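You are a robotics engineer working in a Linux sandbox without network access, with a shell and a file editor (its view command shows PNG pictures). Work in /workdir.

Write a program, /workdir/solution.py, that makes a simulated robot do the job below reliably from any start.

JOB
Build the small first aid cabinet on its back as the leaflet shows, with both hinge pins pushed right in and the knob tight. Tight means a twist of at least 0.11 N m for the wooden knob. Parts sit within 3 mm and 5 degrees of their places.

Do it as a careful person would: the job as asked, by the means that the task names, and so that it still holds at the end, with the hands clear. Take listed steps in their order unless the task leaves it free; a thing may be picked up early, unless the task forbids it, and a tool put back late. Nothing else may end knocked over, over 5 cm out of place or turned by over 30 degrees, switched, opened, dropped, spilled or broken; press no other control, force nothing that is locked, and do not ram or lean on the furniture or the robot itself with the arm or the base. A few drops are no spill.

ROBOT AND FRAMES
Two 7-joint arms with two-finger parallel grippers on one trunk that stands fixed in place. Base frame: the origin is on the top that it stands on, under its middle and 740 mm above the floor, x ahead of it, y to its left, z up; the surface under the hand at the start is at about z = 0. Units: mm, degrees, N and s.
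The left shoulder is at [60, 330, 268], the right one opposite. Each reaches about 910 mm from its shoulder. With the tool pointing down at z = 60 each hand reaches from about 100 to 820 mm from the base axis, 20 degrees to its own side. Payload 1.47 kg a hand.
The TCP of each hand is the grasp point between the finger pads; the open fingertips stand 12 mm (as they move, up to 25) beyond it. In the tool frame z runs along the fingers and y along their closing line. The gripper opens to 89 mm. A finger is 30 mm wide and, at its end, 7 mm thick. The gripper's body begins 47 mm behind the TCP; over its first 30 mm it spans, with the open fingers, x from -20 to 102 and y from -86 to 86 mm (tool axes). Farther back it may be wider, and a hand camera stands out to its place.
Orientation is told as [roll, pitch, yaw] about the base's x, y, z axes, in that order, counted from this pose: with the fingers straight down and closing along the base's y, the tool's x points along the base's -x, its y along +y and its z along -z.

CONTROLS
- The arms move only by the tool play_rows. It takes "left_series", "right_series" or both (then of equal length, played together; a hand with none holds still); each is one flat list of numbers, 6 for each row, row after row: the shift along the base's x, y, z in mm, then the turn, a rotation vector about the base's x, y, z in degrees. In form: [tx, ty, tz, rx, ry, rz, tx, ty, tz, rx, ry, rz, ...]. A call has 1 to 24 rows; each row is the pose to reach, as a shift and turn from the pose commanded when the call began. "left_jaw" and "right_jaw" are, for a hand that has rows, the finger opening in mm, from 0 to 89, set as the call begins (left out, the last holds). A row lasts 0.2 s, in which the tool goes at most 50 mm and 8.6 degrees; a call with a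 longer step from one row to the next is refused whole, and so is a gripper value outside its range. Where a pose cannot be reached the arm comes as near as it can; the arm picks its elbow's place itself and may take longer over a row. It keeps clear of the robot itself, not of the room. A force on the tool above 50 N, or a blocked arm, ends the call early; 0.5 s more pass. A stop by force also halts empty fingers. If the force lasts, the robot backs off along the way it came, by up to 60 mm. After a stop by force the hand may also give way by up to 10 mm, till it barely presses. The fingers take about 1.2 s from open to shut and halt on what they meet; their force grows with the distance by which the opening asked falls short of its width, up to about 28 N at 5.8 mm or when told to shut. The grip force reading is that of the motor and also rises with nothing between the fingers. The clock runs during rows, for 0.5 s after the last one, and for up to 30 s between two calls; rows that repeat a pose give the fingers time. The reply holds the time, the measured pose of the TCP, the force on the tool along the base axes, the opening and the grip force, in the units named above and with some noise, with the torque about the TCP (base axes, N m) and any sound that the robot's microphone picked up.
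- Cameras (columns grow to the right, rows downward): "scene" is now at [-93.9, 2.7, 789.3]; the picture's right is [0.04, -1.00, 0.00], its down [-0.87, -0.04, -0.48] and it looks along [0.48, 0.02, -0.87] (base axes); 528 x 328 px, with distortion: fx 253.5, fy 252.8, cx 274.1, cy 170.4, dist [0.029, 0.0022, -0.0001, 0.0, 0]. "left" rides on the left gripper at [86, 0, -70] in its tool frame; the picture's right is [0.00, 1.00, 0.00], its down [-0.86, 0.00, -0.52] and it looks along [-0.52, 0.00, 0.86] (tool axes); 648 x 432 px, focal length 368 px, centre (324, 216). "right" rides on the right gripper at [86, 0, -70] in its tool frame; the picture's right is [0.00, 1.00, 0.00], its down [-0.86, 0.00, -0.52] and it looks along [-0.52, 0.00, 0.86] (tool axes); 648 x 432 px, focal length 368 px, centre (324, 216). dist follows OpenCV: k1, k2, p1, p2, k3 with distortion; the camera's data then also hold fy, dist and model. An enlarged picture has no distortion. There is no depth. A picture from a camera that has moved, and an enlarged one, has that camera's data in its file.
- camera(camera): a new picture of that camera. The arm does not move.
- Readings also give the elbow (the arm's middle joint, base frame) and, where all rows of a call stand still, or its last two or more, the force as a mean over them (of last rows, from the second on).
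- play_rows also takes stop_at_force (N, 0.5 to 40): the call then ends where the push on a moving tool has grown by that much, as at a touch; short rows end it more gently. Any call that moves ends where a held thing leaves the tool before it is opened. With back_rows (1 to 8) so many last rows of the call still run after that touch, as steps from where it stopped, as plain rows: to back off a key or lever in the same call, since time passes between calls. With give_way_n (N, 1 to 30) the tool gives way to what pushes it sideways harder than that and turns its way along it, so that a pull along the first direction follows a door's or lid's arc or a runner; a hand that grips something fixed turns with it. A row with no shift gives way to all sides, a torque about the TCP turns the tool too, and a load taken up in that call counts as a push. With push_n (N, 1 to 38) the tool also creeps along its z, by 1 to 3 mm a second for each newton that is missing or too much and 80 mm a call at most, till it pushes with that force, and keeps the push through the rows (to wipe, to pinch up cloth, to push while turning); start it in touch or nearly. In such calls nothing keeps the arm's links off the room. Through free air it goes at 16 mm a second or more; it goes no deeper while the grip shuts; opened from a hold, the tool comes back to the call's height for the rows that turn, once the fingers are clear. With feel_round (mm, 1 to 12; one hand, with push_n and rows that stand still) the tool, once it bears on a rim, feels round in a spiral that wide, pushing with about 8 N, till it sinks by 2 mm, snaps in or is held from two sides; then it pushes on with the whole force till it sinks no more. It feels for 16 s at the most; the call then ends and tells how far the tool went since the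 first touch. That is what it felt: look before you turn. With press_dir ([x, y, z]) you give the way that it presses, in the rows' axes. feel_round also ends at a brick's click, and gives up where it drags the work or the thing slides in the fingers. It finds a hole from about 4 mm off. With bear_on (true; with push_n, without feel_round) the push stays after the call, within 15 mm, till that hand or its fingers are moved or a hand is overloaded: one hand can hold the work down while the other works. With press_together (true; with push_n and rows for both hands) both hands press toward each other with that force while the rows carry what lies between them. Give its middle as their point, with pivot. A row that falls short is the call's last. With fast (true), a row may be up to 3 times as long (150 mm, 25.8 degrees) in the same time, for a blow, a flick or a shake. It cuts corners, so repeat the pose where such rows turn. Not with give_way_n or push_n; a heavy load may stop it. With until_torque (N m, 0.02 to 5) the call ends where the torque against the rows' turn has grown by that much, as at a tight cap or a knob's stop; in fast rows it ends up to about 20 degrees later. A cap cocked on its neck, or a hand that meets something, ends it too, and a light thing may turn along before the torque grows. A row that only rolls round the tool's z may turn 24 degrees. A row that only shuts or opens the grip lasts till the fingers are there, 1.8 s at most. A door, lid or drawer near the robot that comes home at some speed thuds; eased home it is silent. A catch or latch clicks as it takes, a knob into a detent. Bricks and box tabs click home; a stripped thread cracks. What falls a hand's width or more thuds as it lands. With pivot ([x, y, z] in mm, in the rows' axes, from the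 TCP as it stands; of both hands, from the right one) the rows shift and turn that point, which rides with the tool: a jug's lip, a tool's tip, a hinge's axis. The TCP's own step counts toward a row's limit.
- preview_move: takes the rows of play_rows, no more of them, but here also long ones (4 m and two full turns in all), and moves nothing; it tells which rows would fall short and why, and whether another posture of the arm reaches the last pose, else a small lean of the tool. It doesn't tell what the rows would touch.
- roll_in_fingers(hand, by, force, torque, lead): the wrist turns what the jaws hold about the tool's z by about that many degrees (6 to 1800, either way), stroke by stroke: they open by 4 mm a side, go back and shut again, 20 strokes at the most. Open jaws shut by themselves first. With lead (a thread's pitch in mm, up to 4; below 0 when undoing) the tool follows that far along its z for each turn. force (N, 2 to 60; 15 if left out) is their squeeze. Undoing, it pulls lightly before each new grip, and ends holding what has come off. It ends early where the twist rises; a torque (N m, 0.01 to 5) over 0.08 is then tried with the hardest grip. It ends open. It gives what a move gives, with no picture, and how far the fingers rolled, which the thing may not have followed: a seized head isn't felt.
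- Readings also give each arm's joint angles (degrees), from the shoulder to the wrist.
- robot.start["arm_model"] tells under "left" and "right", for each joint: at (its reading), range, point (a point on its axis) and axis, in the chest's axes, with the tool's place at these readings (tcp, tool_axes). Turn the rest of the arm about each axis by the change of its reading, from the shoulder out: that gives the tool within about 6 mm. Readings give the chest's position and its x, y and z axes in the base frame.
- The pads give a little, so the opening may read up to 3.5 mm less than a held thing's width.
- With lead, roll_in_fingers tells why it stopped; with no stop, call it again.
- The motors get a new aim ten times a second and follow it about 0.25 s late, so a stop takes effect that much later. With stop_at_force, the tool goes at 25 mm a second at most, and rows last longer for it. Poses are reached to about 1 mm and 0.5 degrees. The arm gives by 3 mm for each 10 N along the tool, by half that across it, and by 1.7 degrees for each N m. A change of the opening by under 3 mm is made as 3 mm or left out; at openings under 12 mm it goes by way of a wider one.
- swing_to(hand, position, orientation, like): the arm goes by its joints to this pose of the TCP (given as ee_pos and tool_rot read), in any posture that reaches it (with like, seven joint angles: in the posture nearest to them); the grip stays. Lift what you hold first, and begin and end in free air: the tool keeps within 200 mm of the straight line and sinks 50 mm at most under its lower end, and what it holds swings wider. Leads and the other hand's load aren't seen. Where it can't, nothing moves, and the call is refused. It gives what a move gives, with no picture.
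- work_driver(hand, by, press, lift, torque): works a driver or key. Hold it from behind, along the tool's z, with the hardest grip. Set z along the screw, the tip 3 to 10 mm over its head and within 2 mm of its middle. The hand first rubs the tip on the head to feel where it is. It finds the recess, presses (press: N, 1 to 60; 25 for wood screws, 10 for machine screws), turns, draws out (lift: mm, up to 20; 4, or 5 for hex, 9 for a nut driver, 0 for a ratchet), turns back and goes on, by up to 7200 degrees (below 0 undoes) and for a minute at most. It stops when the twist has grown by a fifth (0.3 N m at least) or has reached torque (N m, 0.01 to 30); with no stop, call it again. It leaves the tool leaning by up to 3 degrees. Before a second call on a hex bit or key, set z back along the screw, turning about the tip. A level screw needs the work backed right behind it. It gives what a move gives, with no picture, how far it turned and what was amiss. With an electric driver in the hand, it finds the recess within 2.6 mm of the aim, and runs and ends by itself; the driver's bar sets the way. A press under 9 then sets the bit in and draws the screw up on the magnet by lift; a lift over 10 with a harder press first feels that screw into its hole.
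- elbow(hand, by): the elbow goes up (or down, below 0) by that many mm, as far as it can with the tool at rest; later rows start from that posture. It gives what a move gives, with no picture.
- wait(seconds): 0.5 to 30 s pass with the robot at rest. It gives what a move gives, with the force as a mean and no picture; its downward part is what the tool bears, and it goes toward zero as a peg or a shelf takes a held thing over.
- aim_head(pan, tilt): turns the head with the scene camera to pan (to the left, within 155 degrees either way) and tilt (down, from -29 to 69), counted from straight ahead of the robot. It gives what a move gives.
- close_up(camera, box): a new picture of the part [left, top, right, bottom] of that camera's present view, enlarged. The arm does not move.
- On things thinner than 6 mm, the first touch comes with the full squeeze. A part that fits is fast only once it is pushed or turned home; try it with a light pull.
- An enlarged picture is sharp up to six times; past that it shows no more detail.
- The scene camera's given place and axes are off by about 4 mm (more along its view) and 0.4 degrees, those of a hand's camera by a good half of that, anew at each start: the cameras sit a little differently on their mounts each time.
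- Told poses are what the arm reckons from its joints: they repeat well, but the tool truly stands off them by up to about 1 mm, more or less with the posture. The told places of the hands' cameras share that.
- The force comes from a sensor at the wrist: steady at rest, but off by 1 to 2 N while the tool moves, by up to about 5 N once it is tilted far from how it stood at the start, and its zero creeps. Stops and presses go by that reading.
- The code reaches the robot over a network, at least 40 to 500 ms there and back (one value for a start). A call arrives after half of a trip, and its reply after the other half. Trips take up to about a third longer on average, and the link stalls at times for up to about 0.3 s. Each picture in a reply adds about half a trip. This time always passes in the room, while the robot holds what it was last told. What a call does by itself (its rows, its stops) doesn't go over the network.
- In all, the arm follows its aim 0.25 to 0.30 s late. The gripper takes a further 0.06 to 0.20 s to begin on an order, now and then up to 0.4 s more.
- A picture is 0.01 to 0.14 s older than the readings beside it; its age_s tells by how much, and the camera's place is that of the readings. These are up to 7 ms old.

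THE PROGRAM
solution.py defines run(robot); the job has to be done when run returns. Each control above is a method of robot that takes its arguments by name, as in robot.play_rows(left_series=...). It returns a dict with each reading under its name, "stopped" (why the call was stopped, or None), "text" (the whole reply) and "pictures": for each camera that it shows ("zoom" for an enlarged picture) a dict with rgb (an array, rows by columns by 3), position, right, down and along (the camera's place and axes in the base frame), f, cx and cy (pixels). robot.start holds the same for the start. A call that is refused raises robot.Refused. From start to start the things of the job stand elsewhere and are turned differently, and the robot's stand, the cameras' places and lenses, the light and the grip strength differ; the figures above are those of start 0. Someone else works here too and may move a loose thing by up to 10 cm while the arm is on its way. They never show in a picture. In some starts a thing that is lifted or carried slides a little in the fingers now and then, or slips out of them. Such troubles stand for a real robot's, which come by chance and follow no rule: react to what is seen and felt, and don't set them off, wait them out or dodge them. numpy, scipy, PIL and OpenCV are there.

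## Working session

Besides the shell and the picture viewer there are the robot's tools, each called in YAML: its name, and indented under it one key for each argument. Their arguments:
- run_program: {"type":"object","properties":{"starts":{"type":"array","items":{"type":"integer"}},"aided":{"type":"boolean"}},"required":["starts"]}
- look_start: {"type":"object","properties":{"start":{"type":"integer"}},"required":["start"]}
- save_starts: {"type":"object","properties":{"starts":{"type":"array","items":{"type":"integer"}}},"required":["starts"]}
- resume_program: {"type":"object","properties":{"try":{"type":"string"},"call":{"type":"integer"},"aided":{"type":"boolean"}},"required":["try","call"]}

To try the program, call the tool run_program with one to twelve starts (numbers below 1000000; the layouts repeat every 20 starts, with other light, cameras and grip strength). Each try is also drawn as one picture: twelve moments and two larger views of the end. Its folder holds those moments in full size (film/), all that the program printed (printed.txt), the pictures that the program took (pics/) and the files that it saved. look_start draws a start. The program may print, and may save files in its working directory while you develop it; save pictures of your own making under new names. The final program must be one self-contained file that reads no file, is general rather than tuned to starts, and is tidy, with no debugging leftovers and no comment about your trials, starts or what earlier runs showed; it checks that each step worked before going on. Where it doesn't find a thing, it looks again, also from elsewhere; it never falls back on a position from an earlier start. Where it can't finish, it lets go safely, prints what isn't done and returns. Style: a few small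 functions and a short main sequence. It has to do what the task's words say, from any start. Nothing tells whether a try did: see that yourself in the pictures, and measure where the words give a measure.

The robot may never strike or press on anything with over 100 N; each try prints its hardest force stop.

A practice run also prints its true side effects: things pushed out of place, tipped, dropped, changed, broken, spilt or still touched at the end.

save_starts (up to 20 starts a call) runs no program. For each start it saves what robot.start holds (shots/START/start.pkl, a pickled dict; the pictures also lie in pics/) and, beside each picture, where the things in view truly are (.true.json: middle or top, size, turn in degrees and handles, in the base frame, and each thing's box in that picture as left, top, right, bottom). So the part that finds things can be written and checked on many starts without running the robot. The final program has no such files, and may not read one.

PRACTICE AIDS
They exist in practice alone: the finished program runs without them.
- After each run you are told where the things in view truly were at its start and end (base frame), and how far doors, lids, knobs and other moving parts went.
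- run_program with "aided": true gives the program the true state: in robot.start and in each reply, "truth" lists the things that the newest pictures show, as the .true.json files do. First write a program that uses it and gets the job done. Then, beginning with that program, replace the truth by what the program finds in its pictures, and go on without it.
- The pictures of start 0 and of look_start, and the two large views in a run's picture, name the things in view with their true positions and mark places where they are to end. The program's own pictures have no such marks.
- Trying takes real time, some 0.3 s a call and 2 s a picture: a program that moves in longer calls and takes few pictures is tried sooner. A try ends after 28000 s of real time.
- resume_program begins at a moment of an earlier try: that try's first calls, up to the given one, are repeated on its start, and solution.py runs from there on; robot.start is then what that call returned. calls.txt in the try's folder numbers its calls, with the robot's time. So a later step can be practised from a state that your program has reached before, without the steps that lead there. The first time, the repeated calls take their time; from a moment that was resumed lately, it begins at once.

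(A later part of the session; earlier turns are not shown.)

run_program:
  starts: [330,331,332,333,334,335,336,337,338,339]

```text
start 330: the program ran to its end; ended at 1922 s after 1037 calls; force stops 0; side effects: none; picture: runs/084_start330/film.png
truly, at the start (base frame, mm): cabinet back panel middle [385.0, 20.0, 6.0], turned -90.0 degrees; hinge side middle [365.0, 252.0, 47.0], turned 180.0 degrees; plain side middle [365.0, 201.0, 41.0], turned 180.0 degrees; end board middle [366.0, 421.0, 46.0], turned -90.0 degrees; grooved shelf middle [365.0, 333.0, 42.0], turned -90.0 degrees; end board middle [365.0, 377.0, 46.0], turned -90.0 degrees; grooved shelf middle [365.0, 289.0, 42.0], turned -90.0 degrees; divider middle [355.0, -451.0, 30.0], turned -28.0 degrees; guard rail middle [191.0, 158.0, 6.0], turned -6.0 degrees; guard rail middle [156.0, -40.0, 6.0], turned 22.0 degrees; guard rail middle [224.0, -36.0, 6.0], turned -4.0 degrees; glazed cabinet door middle [360.0, -238.0, 30.0], turned 180.0 degrees; hinge pin middle [231.0, -386.0, 13.0], turned -118.0 degrees; hinge pin middle [271.0, -407.0, 13.0], turned -118.0 degrees; wooden knob middle [577.0, -288.0, 15.0], turned -128.0 degrees; board stand middle [365.0, 311.0, 15.0], turned -90.0 degrees
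truly, at the end (base frame, mm): cabinet back panel middle [385.0, 19.0, 6.0], turned -90.0 degrees; hinge side middle [295.0, 18.0, 46.0], turned -90.0 degrees; plain side middle [468.0, 20.0, 40.0], turned 90.0 degrees; grooved shelf middle [386.0, -23.0, 41.0], turned 91.0 degrees; grooved shelf middle [385.0, 61.0, 41.0], turned -89.0 degrees; divider middle [385.0, 20.0, 37.0], turned 91.0 degrees; guard rail middle [385.0, 35.0, 72.0], turned 91.0 degrees; guard rail middle [384.0, 119.0, 72.0], turned -89.0 degrees; guard rail middle [385.0, -49.0, 72.0], turned -89.0 degrees; glazed cabinet door middle [378.0, 18.0, 90.0], turned -90.0 degrees; hinge pin middle [288.0, 146.0, 84.0], turned 89.0 degrees; wooden knob middle [456.0, 18.0, 105.0], turned -36.0 degrees; red knob middle [305.0, 565.0, 16.0], turned -90.0 degrees; pin block middle [306.0, -425.0, 8.0], turned -118.0 degrees; short glazing bead middle [415.0, 560.0, 9.0], turned -90.0 degrees; short glazing bead middle [415.0, 605.0, 9.0], turned -90.0 degrees

start 331: the program ran to its end; ended at 1617 s after 889 calls; force stops 0; side effects: none; picture: runs/084_start331/film.png
truly, at the start (base frame, mm): cabinet back panel middle [386.0, -49.0, 6.0], turned -95.0 degrees; hinge side middle [337.0, 201.0, 47.0], turned -167.0 degrees; plain side middle [348.0, 152.0, 41.0], turned -167.0 degrees; end board middle [300.0, 367.0, 46.0], turned -77.0 degrees; grooved shelf middle [319.0, 281.0, 42.0], turned -77.0 degrees; end board middle [310.0, 324.0, 46.0], turned -77.0 degrees; grooved shelf middle [329.0, 238.0, 42.0], turned -77.0 degrees; divider middle [241.0, -483.0, 30.0], turned 12.0 degrees; guard rail middle [191.0, 9.0, 6.0], turned 19.0 degrees; guard rail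 middle [162.0, -207.0, 6.0], turned -18.0 degrees; guard rail middle [250.0, -52.0, 6.0], turned 1.0 degrees; glazed cabinet door middle [366.0, -327.0, 30.0], turned 178.0 degrees; wooden knob middle [365.0, -497.0, 15.0], turned -84.0 degrees; board stand middle [324.0, 259.0, 15.0], turned -77.0 degrees; door rest middle [366.0, -334.0, 9.0], turned -2.0 degrees; leaflet middle [629.0, -80.0, 133.0], turned -90.0 degrees
truly, at the end (base frame, mm): cabinet back panel middle [386.0, -48.0, 6.0], turned -95.0 degrees; hinge side middle [297.0, -41.0, 46.0], turned -95.0 degrees; plain side middle [469.0, -55.0, 40.0], turned 85.0 degrees; end board middle [376.0, -174.0, 45.0], turned -95.0 degrees; grooved shelf middle [383.0, -90.0, 41.0], turned 85.0 degrees; end board middle [397.0, 77.0, 45.0], turned -95.0 degrees; grooved shelf middle [390.0, -7.0, 41.0], turned -95.0 degrees; divider middle [386.0, -49.0, 37.0], turned 85.0 degrees; guard rail middle [387.0, -32.0, 72.0], turned 86.0 degrees; guard rail middle [394.0, 51.0, 72.0], turned -95.0 degrees; guard rail middle [380.0, -116.0, 72.0], turned -95.0 degrees; glazed cabinet door middle [379.0, -48.0, 90.0], turned -94.0 degrees; wooden knob middle [457.0, -54.0, 105.0], turned 7.0 degrees; red knob middle [305.0, 465.0, 16.0], turned -90.0 degrees; long glazing bead middle [380.0, 550.0, 9.0], turned 0.0 degrees; first aid sign middle [230.0, 540.0, 6.0], turned 180.0 degrees

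start 332: the program ran to its end; ended at 1755 s after 982 calls; force stops 0; side effects: none; picture: runs/084_start332/film.png
truly, at the start (base frame, mm): cabinet back panel middle [387.0, 22.0, 6.0], turned -87.0 degrees; hinge side middle [336.0, 304.0, 47.0], turned 170.0 degrees; plain side middle [327.0, 254.0, 41.0], turned 170.0 degrees; end board middle [366.0, 471.0, 46.0], turned -100.0 degrees; grooved shelf middle [350.0, 384.0, 42.0], turned -100.0 degrees; end board middle [358.0, 427.0, 46.0], turned -100.0 degrees; grooved shelf middle [343.0, 341.0, 42.0], turned -100.0 degrees; divider middle [344.0, -404.0, 30.0], turned 14.0 degrees; guard rail middle [165.0, 119.0, 6.0], turned -30.0 degrees; guard rail middle [197.0, -58.0, 6.0], turned 0.0 degrees; guard rail middle [239.0, 47.0, 6.0], turned -4.0 degrees; glazed cabinet door middle [360.0, -238.0, 30.0], turned 180.0 degrees; hinge pin middle [208.0, -438.0, 13.0], turned -76.0 degrees; hinge pin middle [252.0, -427.0, 13.0], turned -76.0 degrees; wooden knob middle [443.0, -435.0, 15.0], turned -120.0 degrees; board stand middle [347.0, 362.0, 15.0], turned -100.0 degrees
truly, at the end (base frame, mm): cabinet back panel middle [387.0, 22.0, 6.0], turned -86.0 degrees; hinge side middle [297.0, 16.0, 46.0], turned -86.0 degrees; plain side middle [470.0, 29.0, 40.0], turned 94.0 degrees; end board middle [396.0, -104.0, 45.0], turned -86.0 degrees; grooved shelf middle [390.0, -20.0, 41.0], turned 94.0 degrees; end board middle [377.0, 148.0, 45.0], turned -86.0 degrees; grooved shelf middle [384.0, 64.0, 41.0], turned -85.0 degrees; divider middle [387.0, 22.0, 37.0], turned 94.0 degrees; guard rail middle [380.0, 122.0, 72.0], turned 94.0 degrees; guard rail middle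 [386.0, 39.0, 72.0], turned -86.0 degrees; guard rail middle [392.0, -46.0, 72.0], turned 94.0 degrees; glazed cabinet door middle [380.0, 21.0, 90.0], turned -86.0 degrees; hinge pin middle [300.0, -113.0, 84.0], turned -87.0 degrees; hinge pin middle [281.0, 143.0, 84.0], turned 95.0 degrees; wooden knob middle [458.0, 27.0, 105.0], turned -28.0 degrees; red knob middle [305.0, 565.0, 16.0], turned -90.0 degrees

start 333: the program ran to its end; ended at 1742 s after 930 calls; force stops 0; side effects: none; picture: runs/084_start333/film.png
truly, at the start (base frame, mm): cabinet back panel middle [405.0, -68.0, 6.0], turned -97.0 degrees; hinge side middle [303.0, 206.0, 47.0], turned 164.0 degrees; plain side middle [289.0, 158.0, 41.0], turned 164.0 degrees; end board middle [351.0, 369.0, 46.0], turned -106.0 degrees; grooved shelf middle [326.0, 284.0, 42.0], turned -106.0 degrees; end board middle [339.0, 327.0, 46.0], turned -106.0 degrees; grooved shelf middle [314.0, 242.0, 42.0], turned -106.0 degrees; divider middle [347.0, -571.0, 30.0], turned -35.0 degrees; guard rail middle [130.0, -51.0, 6.0], turned -18.0 degrees; guard rail middle [196.0, -195.0, 6.0], turned -2.0 degrees; guard rail middle [223.0, 0.0, 6.0], turned -13.0 degrees; glazed cabinet door middle [374.0, -338.0, 30.0], turned 179.0 degrees; hinge pin middle [269.0, -517.0, 13.0], turned -125.0 degrees; wooden knob middle [546.0, -500.0, 15.0], turned -105.0 degrees; board stand middle [320.0, 263.0, 15.0], turned -106.0 degrees; leaflet middle [629.0, -80.0, 133.0], turned -90.0 degrees
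truly, at the end (base frame, mm): cabinet back panel middle [404.0, -68.0, 6.0], turned -98.0 degrees; hinge side middle [314.0, -55.0, 46.0], turned -98.0 degrees; plain side middle [486.0, -79.0, 40.0], turned 82.0 degrees; end board middle [387.0, -193.0, 45.0], turned -98.0 degrees; grooved shelf middle [398.0, -109.0, 41.0], turned 82.0 degrees; end board middle [421.0, 57.0, 45.0], turned -98.0 degrees; grooved shelf middle [410.0, -26.0, 41.0], turned -98.0 degrees; divider middle [404.0, -67.0, 37.0], turned 82.0 degrees; guard rail middle [418.0, 31.0, 72.0], turned -98.0 degrees; guard rail middle [406.0, -52.0, 72.0], turned -98.0 degrees; guard rail middle [395.0, -135.0, 72.0], turned 82.0 degrees; glazed cabinet door middle [397.0, -66.0, 90.0], turned -98.0 degrees; wooden knob middle [474.0, -76.0, 105.0], turned -14.0 degrees; red knob middle [305.0, 465.0, 16.0], turned -90.0 degrees; pin block middle [301.0, -540.0, 8.0], turned -125.0 degrees; long glazing bead middle [380.0, 550.0, 9.0], turned 0.0 degrees

start 334: the program ran to its end; ended at 1667 s after 862 calls; force stops 0; side effects: none; picture: runs/084_start334/film.png
truly, at the start (base frame, mm): cabinet back panel middle [367.0, 15.0, 6.0], turned -89.0 degrees; hinge side middle [379.0, 295.0, 47.0], turned 173.0 degrees; plain side middle [373.0, 245.0, 41.0], turned 173.0 degrees; end board middle [398.0, 463.0, 46.0], turned -97.0 degrees; grooved shelf middle [388.0, 376.0, 42.0], turned -97.0 degrees; end board middle [393.0, 419.0, 46.0], turned -97.0 degrees; grooved shelf middle [383.0, 332.0, 42.0], turned -97.0 degrees; divider middle [313.0, -399.0, 30.0], turned 4.0 degrees; guard rail middle [179.0, 126.0, 6.0], turned 13.0 degrees; guard rail middle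 [158.0, -70.0, 6.0], turned 16.0 degrees; guard rail middle [230.0, 29.0, 6.0], turned -4.0 degrees; glazed cabinet door middle [360.0, -238.0, 30.0], turned 180.0 degrees; hinge pin middle [218.0, -406.0, 13.0], turned -86.0 degrees; wooden knob middle [539.0, -319.0, 15.0], turned -88.0 degrees; door rest middle [360.0, -245.0, 9.0], turned 0.0 degrees; leaflet middle [630.0, 2.0, 133.0], turned -89.0 degrees
truly, at the end (base frame, mm): cabinet back panel middle [366.0, 16.0, 6.0], turned -90.0 degrees; hinge side middle [276.0, 15.0, 46.0], turned -90.0 degrees; plain side middle [450.0, 17.0, 40.0], turned 90.0 degrees; end board middle [367.0, -110.0, 45.0], turned -89.0 degrees; grooved shelf middle [367.0, -26.0, 41.0], turned 90.0 degrees; end board middle [366.0, 142.0, 45.0], turned -90.0 degrees; grooved shelf middle [366.0, 58.0, 41.0], turned -89.0 degrees; divider middle [367.0, 15.0, 37.0], turned 90.0 degrees; guard rail middle [366.0, 31.0, 72.0], turned 91.0 degrees; guard rail middle [366.0, 116.0, 72.0], turned -89.0 degrees; guard rail middle [367.0, -52.0, 72.0], turned 90.0 degrees; glazed cabinet door middle [359.0, 15.0, 90.0], turned -90.0 degrees; wooden knob middle [437.0, 15.0, 105.0], turned -169.0 degrees; red knob middle [305.0, 565.0, 16.0], turned -90.0 degrees; pin block middle [258.0, -403.0, 8.0], turned -86.0 degrees; short glazing bead middle [415.0, 560.0, 9.0], turned -90.0 degrees

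start 335: the program ran to its end; ended at 1559 s after 860 calls; force stops 0; side effects: none; picture: runs/084_start335/film.png
truly, at the start (base frame, mm): cabinet back panel middle [381.0, 24.0, 6.0], turned -92.0 degrees; hinge side middle [299.0, 302.0, 47.0], turned -166.0 degrees; plain side middle [311.0, 253.0, 41.0], turned -166.0 degrees; end board middle [259.0, 467.0, 46.0], turned -76.0 degrees; grooved shelf middle [280.0, 381.0, 42.0], turned -76.0 degrees; end board middle [270.0, 424.0, 46.0], turned -76.0 degrees; grooved shelf middle [290.0, 339.0, 42.0], turned -76.0 degrees; divider middle [318.0, -431.0, 30.0], turned -7.0 degrees; guard rail middle [178.0, 103.0, 6.0], turned 17.0 degrees; guard rail middle [150.0, -81.0, 6.0], turned -9.0 degrees; guard rail middle [242.0, 36.0, 6.0], turned 9.0 degrees; glazed cabinet door middle [360.0, -238.0, 30.0], turned 180.0 degrees; hinge pin middle [224.0, -419.0, 13.0], turned -97.0 degrees; wooden knob middle [538.0, -359.0, 15.0], turned -100.0 degrees; board stand middle [285.0, 360.0, 15.0], turned -76.0 degrees; door rest middle [360.0, -245.0, 9.0], turned 0.0 degrees
truly, at the end (base frame, mm): cabinet back panel middle [381.0, 25.0, 6.0], turned -92.0 degrees; hinge side middle [291.0, 28.0, 46.0], turned -92.0 degrees; plain side middle [464.0, 22.0, 40.0], turned 88.0 degrees; end board middle [376.0, -101.0, 45.0], turned -92.0 degrees; grooved shelf middle [379.0, -17.0, 41.0], turned 88.0 degrees; end board middle [386.0, 151.0, 45.0], turned -92.0 degrees; grooved shelf middle [383.0, 67.0, 41.0], turned -92.0 degrees; divider middle [381.0, 25.0, 37.0], turned 88.0 degrees; guard rail middle [382.0, 41.0, 72.0], turned 88.0 degrees; guard rail middle [385.0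, 125.0, 72.0], turned -92.0 degrees; guard rail middle [378.0, -43.0, 72.0], turned 88.0 degrees; glazed cabinet door middle [374.0, 25.0, 90.0], turned -92.0 degrees; wooden knob middle [451.0, 22.0, 105.0], turned 177.0 degrees; red knob middle [305.0, 565.0, 16.0], turned -90.0 degrees; pin block middle [264.0, -424.0, 8.0], turned -97.0 degrees; short glazing bead middle [415.0, 560.0, 9.0], turned -90.0 degrees

start 336: the program ran to its end; ended at 1617 s after 873 calls; force stops 0; side effects: none; picture: runs/084_start336/film.png
truly, at the start (base frame, mm): cabinet back panel middle [392.0, 34.0, 6.0], turned -96.0 degrees; hinge side middle [334.0, 290.0, 47.0], turned -174.0 degrees; plain side middle [339.0, 240.0, 41.0], turned -174.0 degrees; end board middle [317.0, 459.0, 46.0], turned -84.0 degrees; grooved shelf middle [326.0, 371.0, 42.0], turned -84.0 degrees; end board middle [321.0, 415.0, 46.0], turned -84.0 degrees; grooved shelf middle [330.0, 327.0, 42.0], turned -84.0 degrees; divider middle [323.0, -438.0, 30.0], turned 0.0 degrees; guard rail middle [132.0, 8.0, 6.0], turned -15.0 degrees; guard rail middle [193.0, -103.0, 6.0], turned 5.0 degrees; guard rail middle [240.0, 73.0, 6.0], turned 4.0 degrees; glazed cabinet door middle [374.0, -250.0, 30.0], turned 180.0 degrees; hinge pin middle [228.0, -438.0, 13.0], turned -90.0 degrees; wooden knob middle [432.0, -385.0, 15.0], turned -77.0 degrees; door rest middle [374.0, -257.0, 9.0], turned 0.0 degrees; leaflet middle [629.0, 20.0, 133.0], turned -90.0 degrees
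truly, at the end (base frame, mm): cabinet back panel middle [393.0, 34.0, 6.0], turned -96.0 degrees; hinge side middle [303.0, 43.0, 46.0], turned -96.0 degrees; plain side middle [476.0, 26.0, 40.0], turned 84.0 degrees; end board middle [380.0, -91.0, 45.0], turned -96.0 degrees; grooved shelf middle [389.0, -7.0, 41.0], turned 84.0 degrees; end board middle [405.0, 160.0, 45.0], turned -96.0 degrees; grooved shelf middle [397.0, 76.0, 41.0], turned -96.0 degrees; divider middle [393.0, 34.0, 37.0], turned 84.0 degrees; guard rail middle [403.0, 134.0, 72.0], turned 84.0 degrees; guard rail middle [395.0, 51.0, 72.0], turned -96.0 degrees; guard rail middle [386.0, -33.0, 72.0], turned 84.0 degrees; glazed cabinet door middle [386.0, 35.0, 90.0], turned -95.0 degrees; wooden knob middle [463.0, 27.0, 105.0], turned -165.0 degrees; red knob middle [305.0, 565.0, 16.0], turned -90.0 degrees; pin block middle [267.0, -438.0, 8.0], turned -90.0 degrees; short glazing bead middle [415.0, 560.0, 9.0], turned -90.0 degrees

start 337: the program ran to its end; ended at 2500 s after 1421 calls; force stops 0; side effects: none; picture: runs/084_start337/film.png
truly, at the start (base frame, mm): cabinet back panel middle [385.0, -55.0, 6.0], turned -93.0 degrees; hinge side middle [273.0, 192.0, 47.0], turned 170.0 degrees; plain side middle [264.0, 142.0, 41.0], turned 170.0 degrees; end board middle [302.0, 358.0, 46.0], turned -100.0 degrees; grooved shelf middle [287.0, 272.0, 42.0], turned -100.0 degrees; end board middle [295.0, 315.0, 46.0], turned -100.0 degrees; grooved shelf middle [280.0, 228.0, 42.0], turned -100.0 degrees; divider middle [261.0, -555.0, 30.0], turned -35.0 degrees; guard rail middle [141.0, -16.0, 6.0], turned -15.0 degrees; guard rail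 middle [174.0, -205.0, 6.0], turned -9.0 degrees; guard rail middle [218.0, -15.0, 6.0], turned 7.0 degrees; glazed cabinet door middle [366.0, -323.0, 30.0], turned -179.0 degrees; wooden knob middle [514.0, -501.0, 15.0], turned -74.0 degrees; board stand middle [283.0, 250.0, 15.0], turned -100.0 degrees; door rest middle [366.0, -329.0, 9.0], turned 1.0 degrees; leaflet middle [624.0, -84.0, 133.0], turned -89.0 degrees
truly, at the end (base frame, mm): cabinet back panel middle [383.0, -56.0, 6.0], turned -93.0 degrees; hinge side middle [293.0, -52.0, 46.0], turned -93.0 degrees; plain side middle [466.0, -60.0, 40.0], turned 87.0 degrees; grooved shelf middle [381.0, -98.0, 41.0], turned 87.0 degrees; end board middle [389.0, 70.0, 45.0], turned -93.0 degrees; grooved shelf middle [385.0, -14.0, 41.0], turned -93.0 degrees; divider middle [383.0, -55.0, 37.0], turned 87.0 degrees; guard rail middle [388.0, 44.0, 72.0], turned -92.0 degrees; guard rail middle [384.0, -40.0, 72.0], turned -92.0 degrees; guard rail middle [379.0, -124.0, 72.0], turned -93.0 degrees; glazed cabinet door middle [376.0, -57.0, 90.0], turned -93.0 degrees; hinge pin middle [250.0, 146.0, 9.0], turned -68.0 degrees; hinge pin middle [280.0, -180.0, 84.0], turned -92.0 degrees; wooden knob middle [514.0, -501.0, 15.0], turned -74.0 degrees; red knob middle [305.0, 465.0, 16.0], turned -90.0 degrees; long glazing bead middle [380.0, 550.0, 9.0], turned 0.0 degrees
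Stopped: the pin does not go right in. Not done: hinge pin, knob.

start 338: the program ran to its end; ended at 1756 s after 882 calls; force stops 0; side effects: none; picture: runs/084_start338/film.png
truly, at the start (base frame, mm): cabinet back panel middle [379.0, 19.0, 6.0], turned -94.0 degrees; hinge side middle [380.0, 281.0, 47.0], turned 163.0 degrees; plain side middle [364.0, 233.0, 41.0], turned 163.0 degrees; end board middle [430.0, 442.0, 46.0], turned -107.0 degrees; grooved shelf middle [404.0, 359.0, 42.0], turned -107.0 degrees; end board middle [417.0, 400.0, 46.0], turned -107.0 degrees; grooved shelf middle [391.0, 317.0, 42.0], turned -107.0 degrees; divider middle [321.0, -445.0, 30.0], turned -21.0 degrees; guard rail middle [162.0, 142.0, 6.0], turned 19.0 degrees; guard rail middle [170.0, -32.0, 6.0], turned 21.0 degrees; guard rail middle [245.0, 36.0, 6.0], turned 0.0 degrees; glazed cabinet door middle [360.0, -238.0, 30.0], turned 180.0 degrees; hinge pin middle [190.0, -396.0, 13.0], turned -111.0 degrees; hinge pin middle [232.0, -412.0, 13.0], turned -111.0 degrees; wooden knob middle [503.0, -407.0, 15.0], turned -52.0 degrees; board stand middle [397.0, 338.0, 15.0], turned -107.0 degrees
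truly, at the end (base frame, mm): cabinet back panel middle [379.0, 21.0, 6.0], turned -94.0 degrees; hinge side middle [289.0, 27.0, 46.0], turned -94.0 degrees; plain side middle [462.0, 15.0, 40.0], turned 86.0 degrees; end board middle [370.0, -105.0, 45.0], turned -94.0 degrees; grooved shelf middle [376.0, -21.0, 41.0], turned 86.0 degrees; end board middle [389.0, 146.0, 45.0], turned -94.0 degrees; grooved shelf middle [383.0, 62.0, 41.0], turned -94.0 degrees; divider middle [380.0, 20.0, 37.0], turned 86.0 degrees; guard rail middle [387.0, 120.0, 72.0], turned 86.0 degrees; guard rail middle [381.0, 37.0, 72.0], turned -94.0 degrees; guard rail middle [374.0, -47.0, 72.0], turned 86.0 degrees; glazed cabinet door middle [372.0, 21.0, 90.0], turned -94.0 degrees; hinge pin middle [273.0, -100.0, 84.0], turned -96.0 degrees; wooden knob middle [449.0, 16.0, 105.0], turned -137.0 degrees; red knob middle [305.0, 565.0, 16.0], turned -90.0 degrees; pin block middle [268.0, -426.0, 8.0], turned -111.0 degrees

start 339: the program ran to its end; ended at 3344 s after 1896 calls; force stops 0; side effects: none; picture: runs/084_start339/film.png
truly, at the start (base frame, mm): cabinet back panel middle [316.0, -19.0, 6.0], turned -90.0 degrees; hinge side middle [258.0, 239.0, 47.0], turned -172.0 degrees; plain side middle [265.0, 188.0, 41.0], turned -172.0 degrees; end board middle [234.0, 406.0, 46.0], turned -82.0 degrees; grooved shelf middle [246.0, 319.0, 42.0], turned -82.0 degrees; end board middle [240.0, 363.0, 46.0], turned -82.0 degrees; grooved shelf middle [253.0, 275.0, 42.0], turned -82.0 degrees; divider middle [320.0, -449.0, 30.0], turned -5.0 degrees; guard rail middle [99.0, 63.0, 6.0], turned 5.0 degrees; guard rail middle [126.0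, -178.0, 6.0], turned 3.0 degrees; guard rail middle [170.0, -52.0, 6.0], turned 9.0 degrees; glazed cabinet door middle [313.0, -276.0, 30.0], turned 179.0 degrees; hinge pin middle [225.0, -440.0, 13.0], turned -95.0 degrees; wooden knob middle [497.0, -360.0, 15.0], turned -109.0 degrees; leaflet middle [579.0, -30.0, 133.0], turned -90.0 degrees; door rest middle [312.0, -283.0, 9.0], turned -1.0 degrees
truly, at the end (base frame, mm): cabinet back panel middle [328.0, 3.0, 6.0], turned -90.0 degrees; hinge side middle [236.0, -40.0, 56.0], turned -72.0 degrees; plain side middle [434.0, 6.0, 46.0], turned 100.0 degrees; end board middle [369.0, -141.0, 45.0], turned -74.0 degrees; grooved shelf middle [342.0, -57.0, 41.0], turned 106.0 degrees; end board middle [324.0, 116.0, 45.0], turned -80.0 degrees; grooved shelf middle [329.0, 30.0, 41.0], turned -78.0 degrees; divider middle [335.0, -13.0, 37.0], turned 97.0 degrees; guard rail middle [322.0, 96.0, 18.0], turned 106.0 degrees; guard rail middle [333.0, 7.0, 68.0], turned -78.0 degrees; guard rail middle [348.0, -80.0, 18.0], turned -115.0 degrees; glazed cabinet door middle [345.0, -26.0, 103.0], turned -83.0 degrees; hinge pin middle [220.0, -156.0, 5.0], turned -90.0 degrees; hinge pin middle [231.0, -137.0, 5.0], turned -69.0 degrees; wooden knob middle [497.0, -360.0, 15.0], turned -109.0 degrees; red knob middle [255.0, 515.0, 16.0], turned -90.0 degrees
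Stopped: it found no way there; nothing moved. Not done: hinge pin, hinge pin, knob.
```

View /workdir/runs/084_start339/film.png

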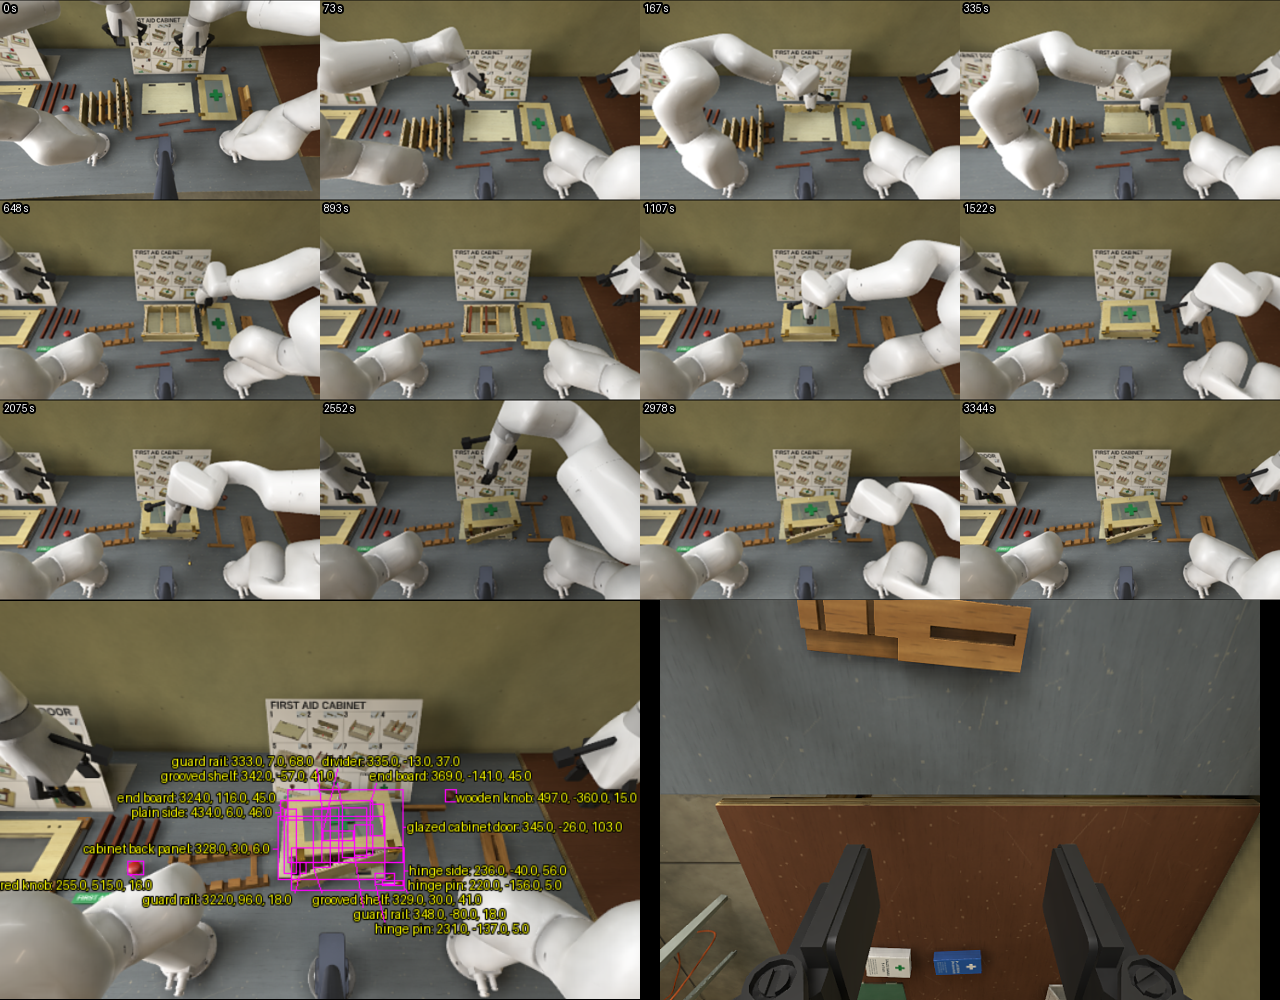

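```bash
cd /workdir/dev; cat tl.py; cat u.py; python3 tl.py 84 337 339; head -5 ../runs/084_start339/calls.txt | cut -c1-300; ls ../runs/084_start339 ; ls ../runs/084_start339/pics | wc -l
```

```text
# tl.py RUN start... : searches for strayed parts and the gaps between pictures in an unaided run
import sys,glob,os,json,numpy as np
run=int(sys.argv[1])
for s in sys.argv[2:]:
    d=f'/workdir/runs/{run:03d}_start{s}'
    fs=sorted(glob.glob(d+'/pics/*.png'),key=lambda f:int(os.path.basename(f).split('_')[0]))
    calls=[l.split() for l in open(d+'/calls.txt')]
    cam=[c for c in calls if c[3]=='camera']; off=len(fs)-len(cam); out=[]
    for i,f in enumerate(fs):
        j=json.load(open(f[:-4]+'.json'))
        if 'scene' in f or i<20: continue
        a=np.array(j['along']); tilt=np.degrees(np.arccos(-a[2])); p=np.array(j['position'])
        if abs(tilt-25)<1.5 and p[2]>280: out.append(f'{i}@{cam[i-off][1]}')
    print(s,'hunts',out,'rolls',sum(c[3]=='roll_in_fingers' for c in calls),'swings',sum(c[3]=='swing_to' for c in calls))
import sys,glob,os,json
from PIL import Image,ImageDraw
run,s=sys.argv[1:3]; d=f'/workdir/runs/{int(run):03d}_start{s}'
fs=sorted(glob.glob(d+'/pics/*.png'),key=lambda f:int(os.path.basename(f).split('_')[0]))
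calls=[l.split() for l in open(d+'/calls.txt') if l.split()[3]=='camera']
print(len(fs),len(calls))
idx=eval('['+sys.argv[3]+']'); k=float(os.environ.get('K',0.66)); C=int(os.environ.get('C',3))
ims=[]
for i in idx:
    f=fs[i]; im=Image.open(f).convert('RGB').resize((int(648*k),int(432*k)))
    j=json.load(open(f[:-4]+'.json'))
    ImageDraw.Draw(im).text((5,5),f"{i} {os.path.basename(f)} call {calls[i-len(fs) if i>=0 else i][:2]} {[round(x) for x in j['position']]}",fill='yellow'); ims.append(im)
W,H=ims[0].size; M=Image.new('RGB',(W*C,H*((len(ims)+C-1)//C)))
for n,im in enumerate(ims): M.paste(im,(n%C*W,n//C*H))
M.save('/workdir/pics/a.png')
337 hunts ['204@2316.7', '205@2326.3'] rolls 0 swings 15
339 hunts ['113@950.4', '114@957.8', '171@1507.3', '172@1513.6', '173@1523.2', '230@2056.1', '231@2061.2', '232@2068.9', '266@2386.5', '267@2391.6', '311@2883.4', '312@2892.9', '313@2901.9'] rolls 0 swings 20
1 3.3 s play_rows
2 4.5 s elbow
3 5.8 s play_rows
4 7.2 s swing_to
5 10.4 s play_rows
calls.txt
film
film.png
pics
printed.txt
solution.py
724
```

```bash
cd /workdir/dev; K=0.4 C=6 python3 u.py 84 339 "*range(140,182)"
```

```text
362 359
```

View /workdir/pics/a.png

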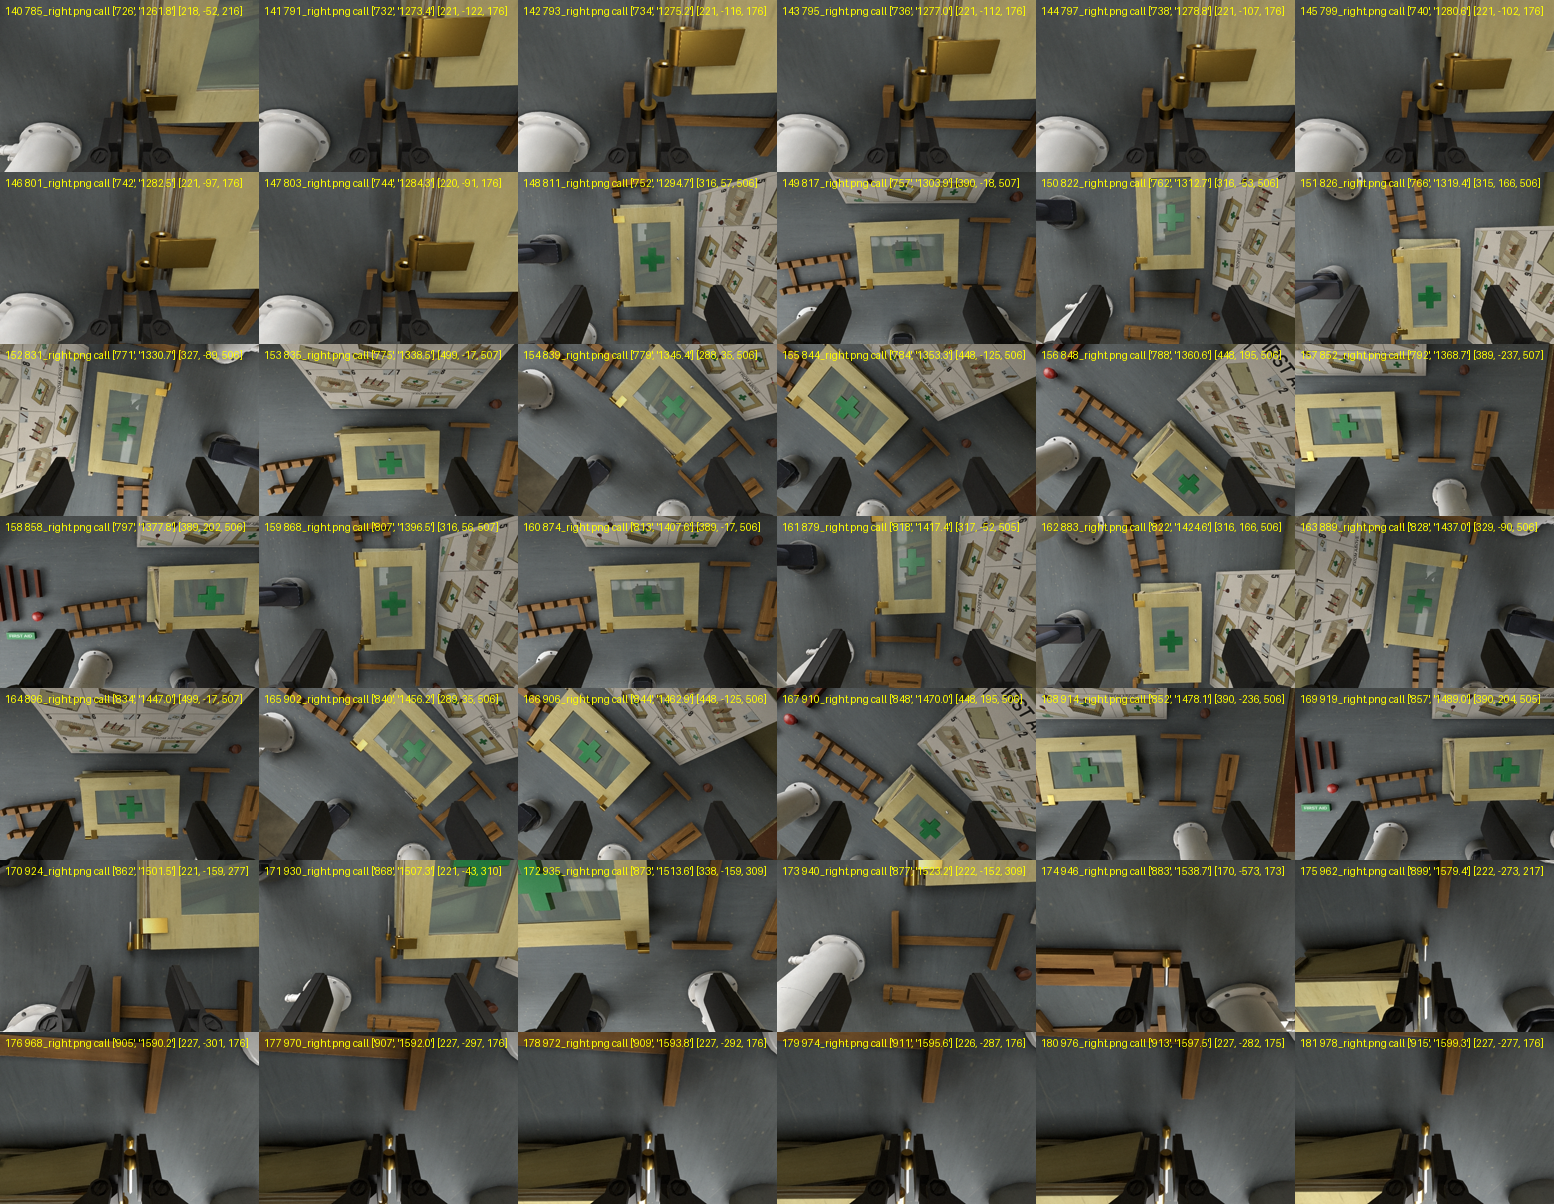

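```bash
cd /workdir/dev; K=0.4 C=6 python3 u.py 84 339 "*range(99,141)"
```

```text
362 359
```

View /workdir/pics/a.png

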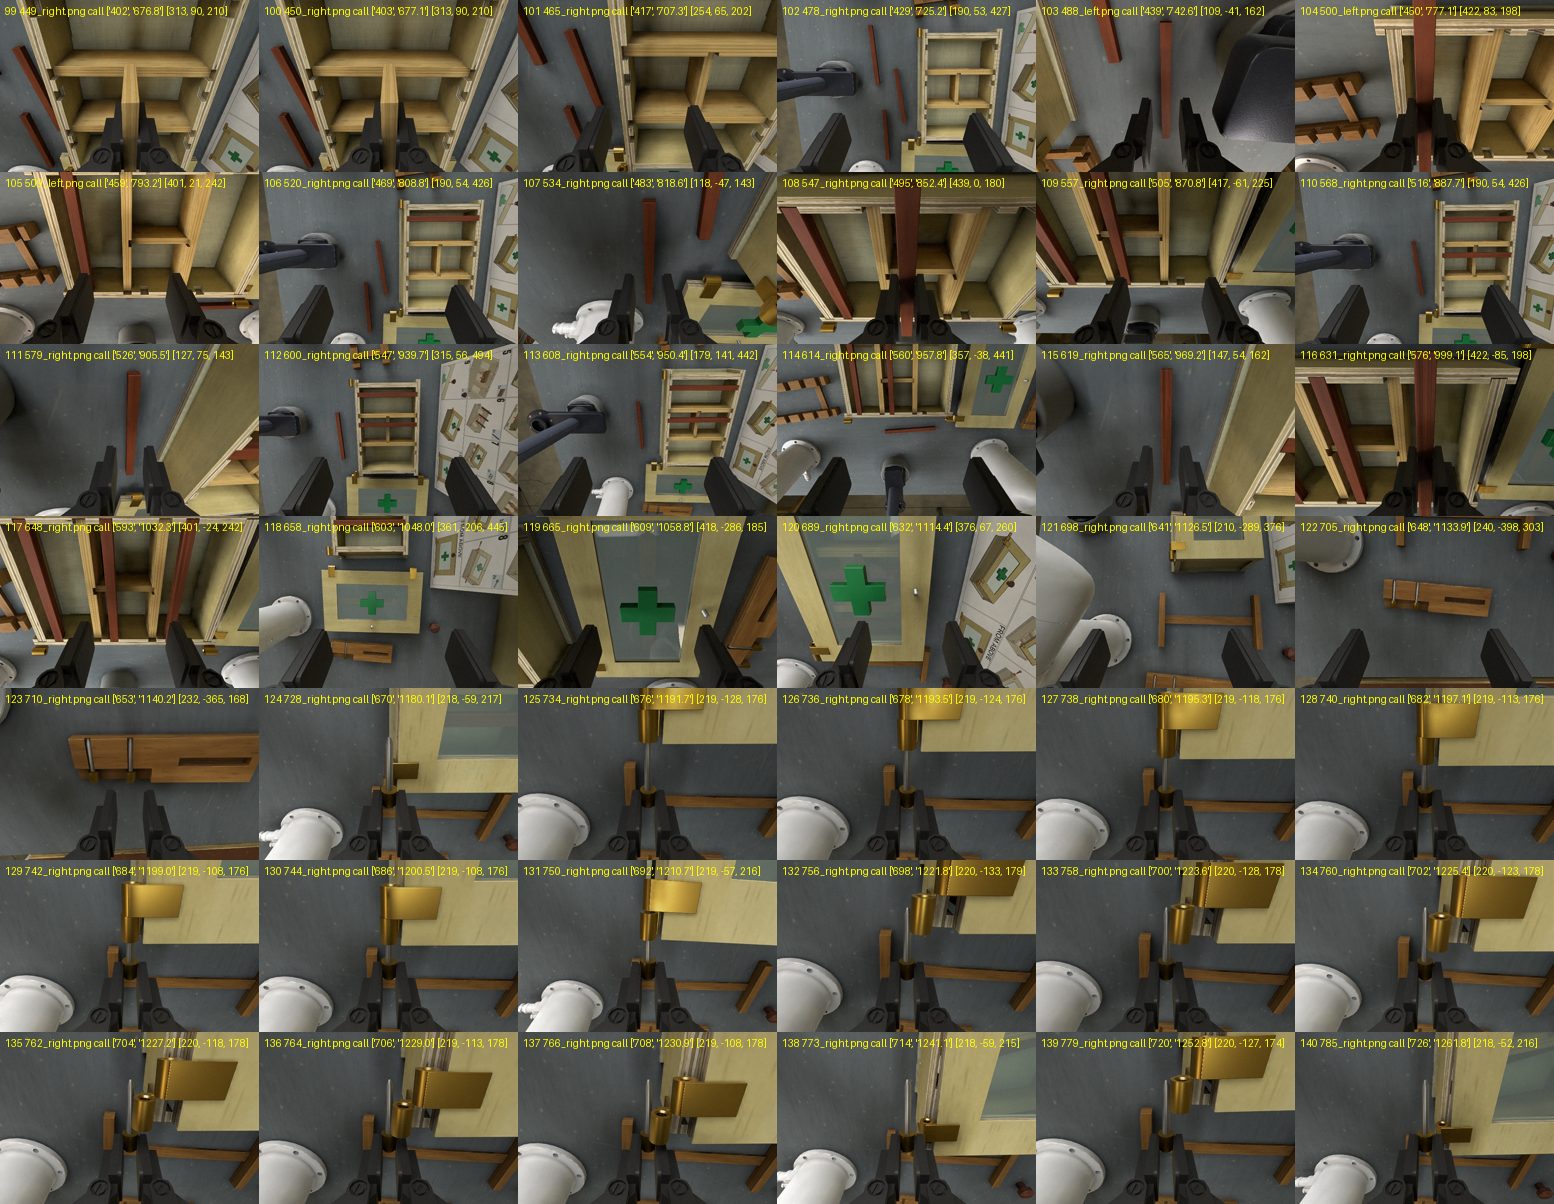

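```bash
cd /workdir/dev; K=0.8 C=3 python3 u.py 84 339 "124,125,126,127,128,129,130,131,132"; cp ../pics/a.png ../pics/b.png; sed -n 668,700p ../runs/084_start339/calls.txt | tr '\n' ';'; K=0.4 C=6 python3 u.py 84 337 "*range(128,170)"
```

```text
362 359
668 1178.3 s play_rows;669 1180.0 s play_rows;670 1180.1 s camera;671 1183.2 s play_rows;672 1185.1 s play_rows;673 1187.2 s play_rows;674 1190.0 s play_rows;675 1191.5 s play_rows;676 1191.7 s camera;677 1193.3 s play_rows;678 1193.5 s camera;679 1195.2 s play_rows;680 1195.3 s camera;681 1197.0 s play_rows;682 1197.1 s camera;683 1198.8 s play_rows;684 1199.0 s camera;685 1200.3 s play_rows;686 1200.5 s camera;687 1202.9 s play_rows;688 1205.2 s play_rows;689 1207.9 s play_rows;690 1208.8 s play_rows;691 1210.5 s play_rows;692 1210.7 s camera;693 1213.8 s play_rows;694 1215.4 s play_rows;695 1217.3 s play_rows;696 1220.1 s play_rows;697 1221.6 s play_rows;698 1221.8 s camera;699 1223.4 s play_rows;700 1223.6 s camera;219 216
```

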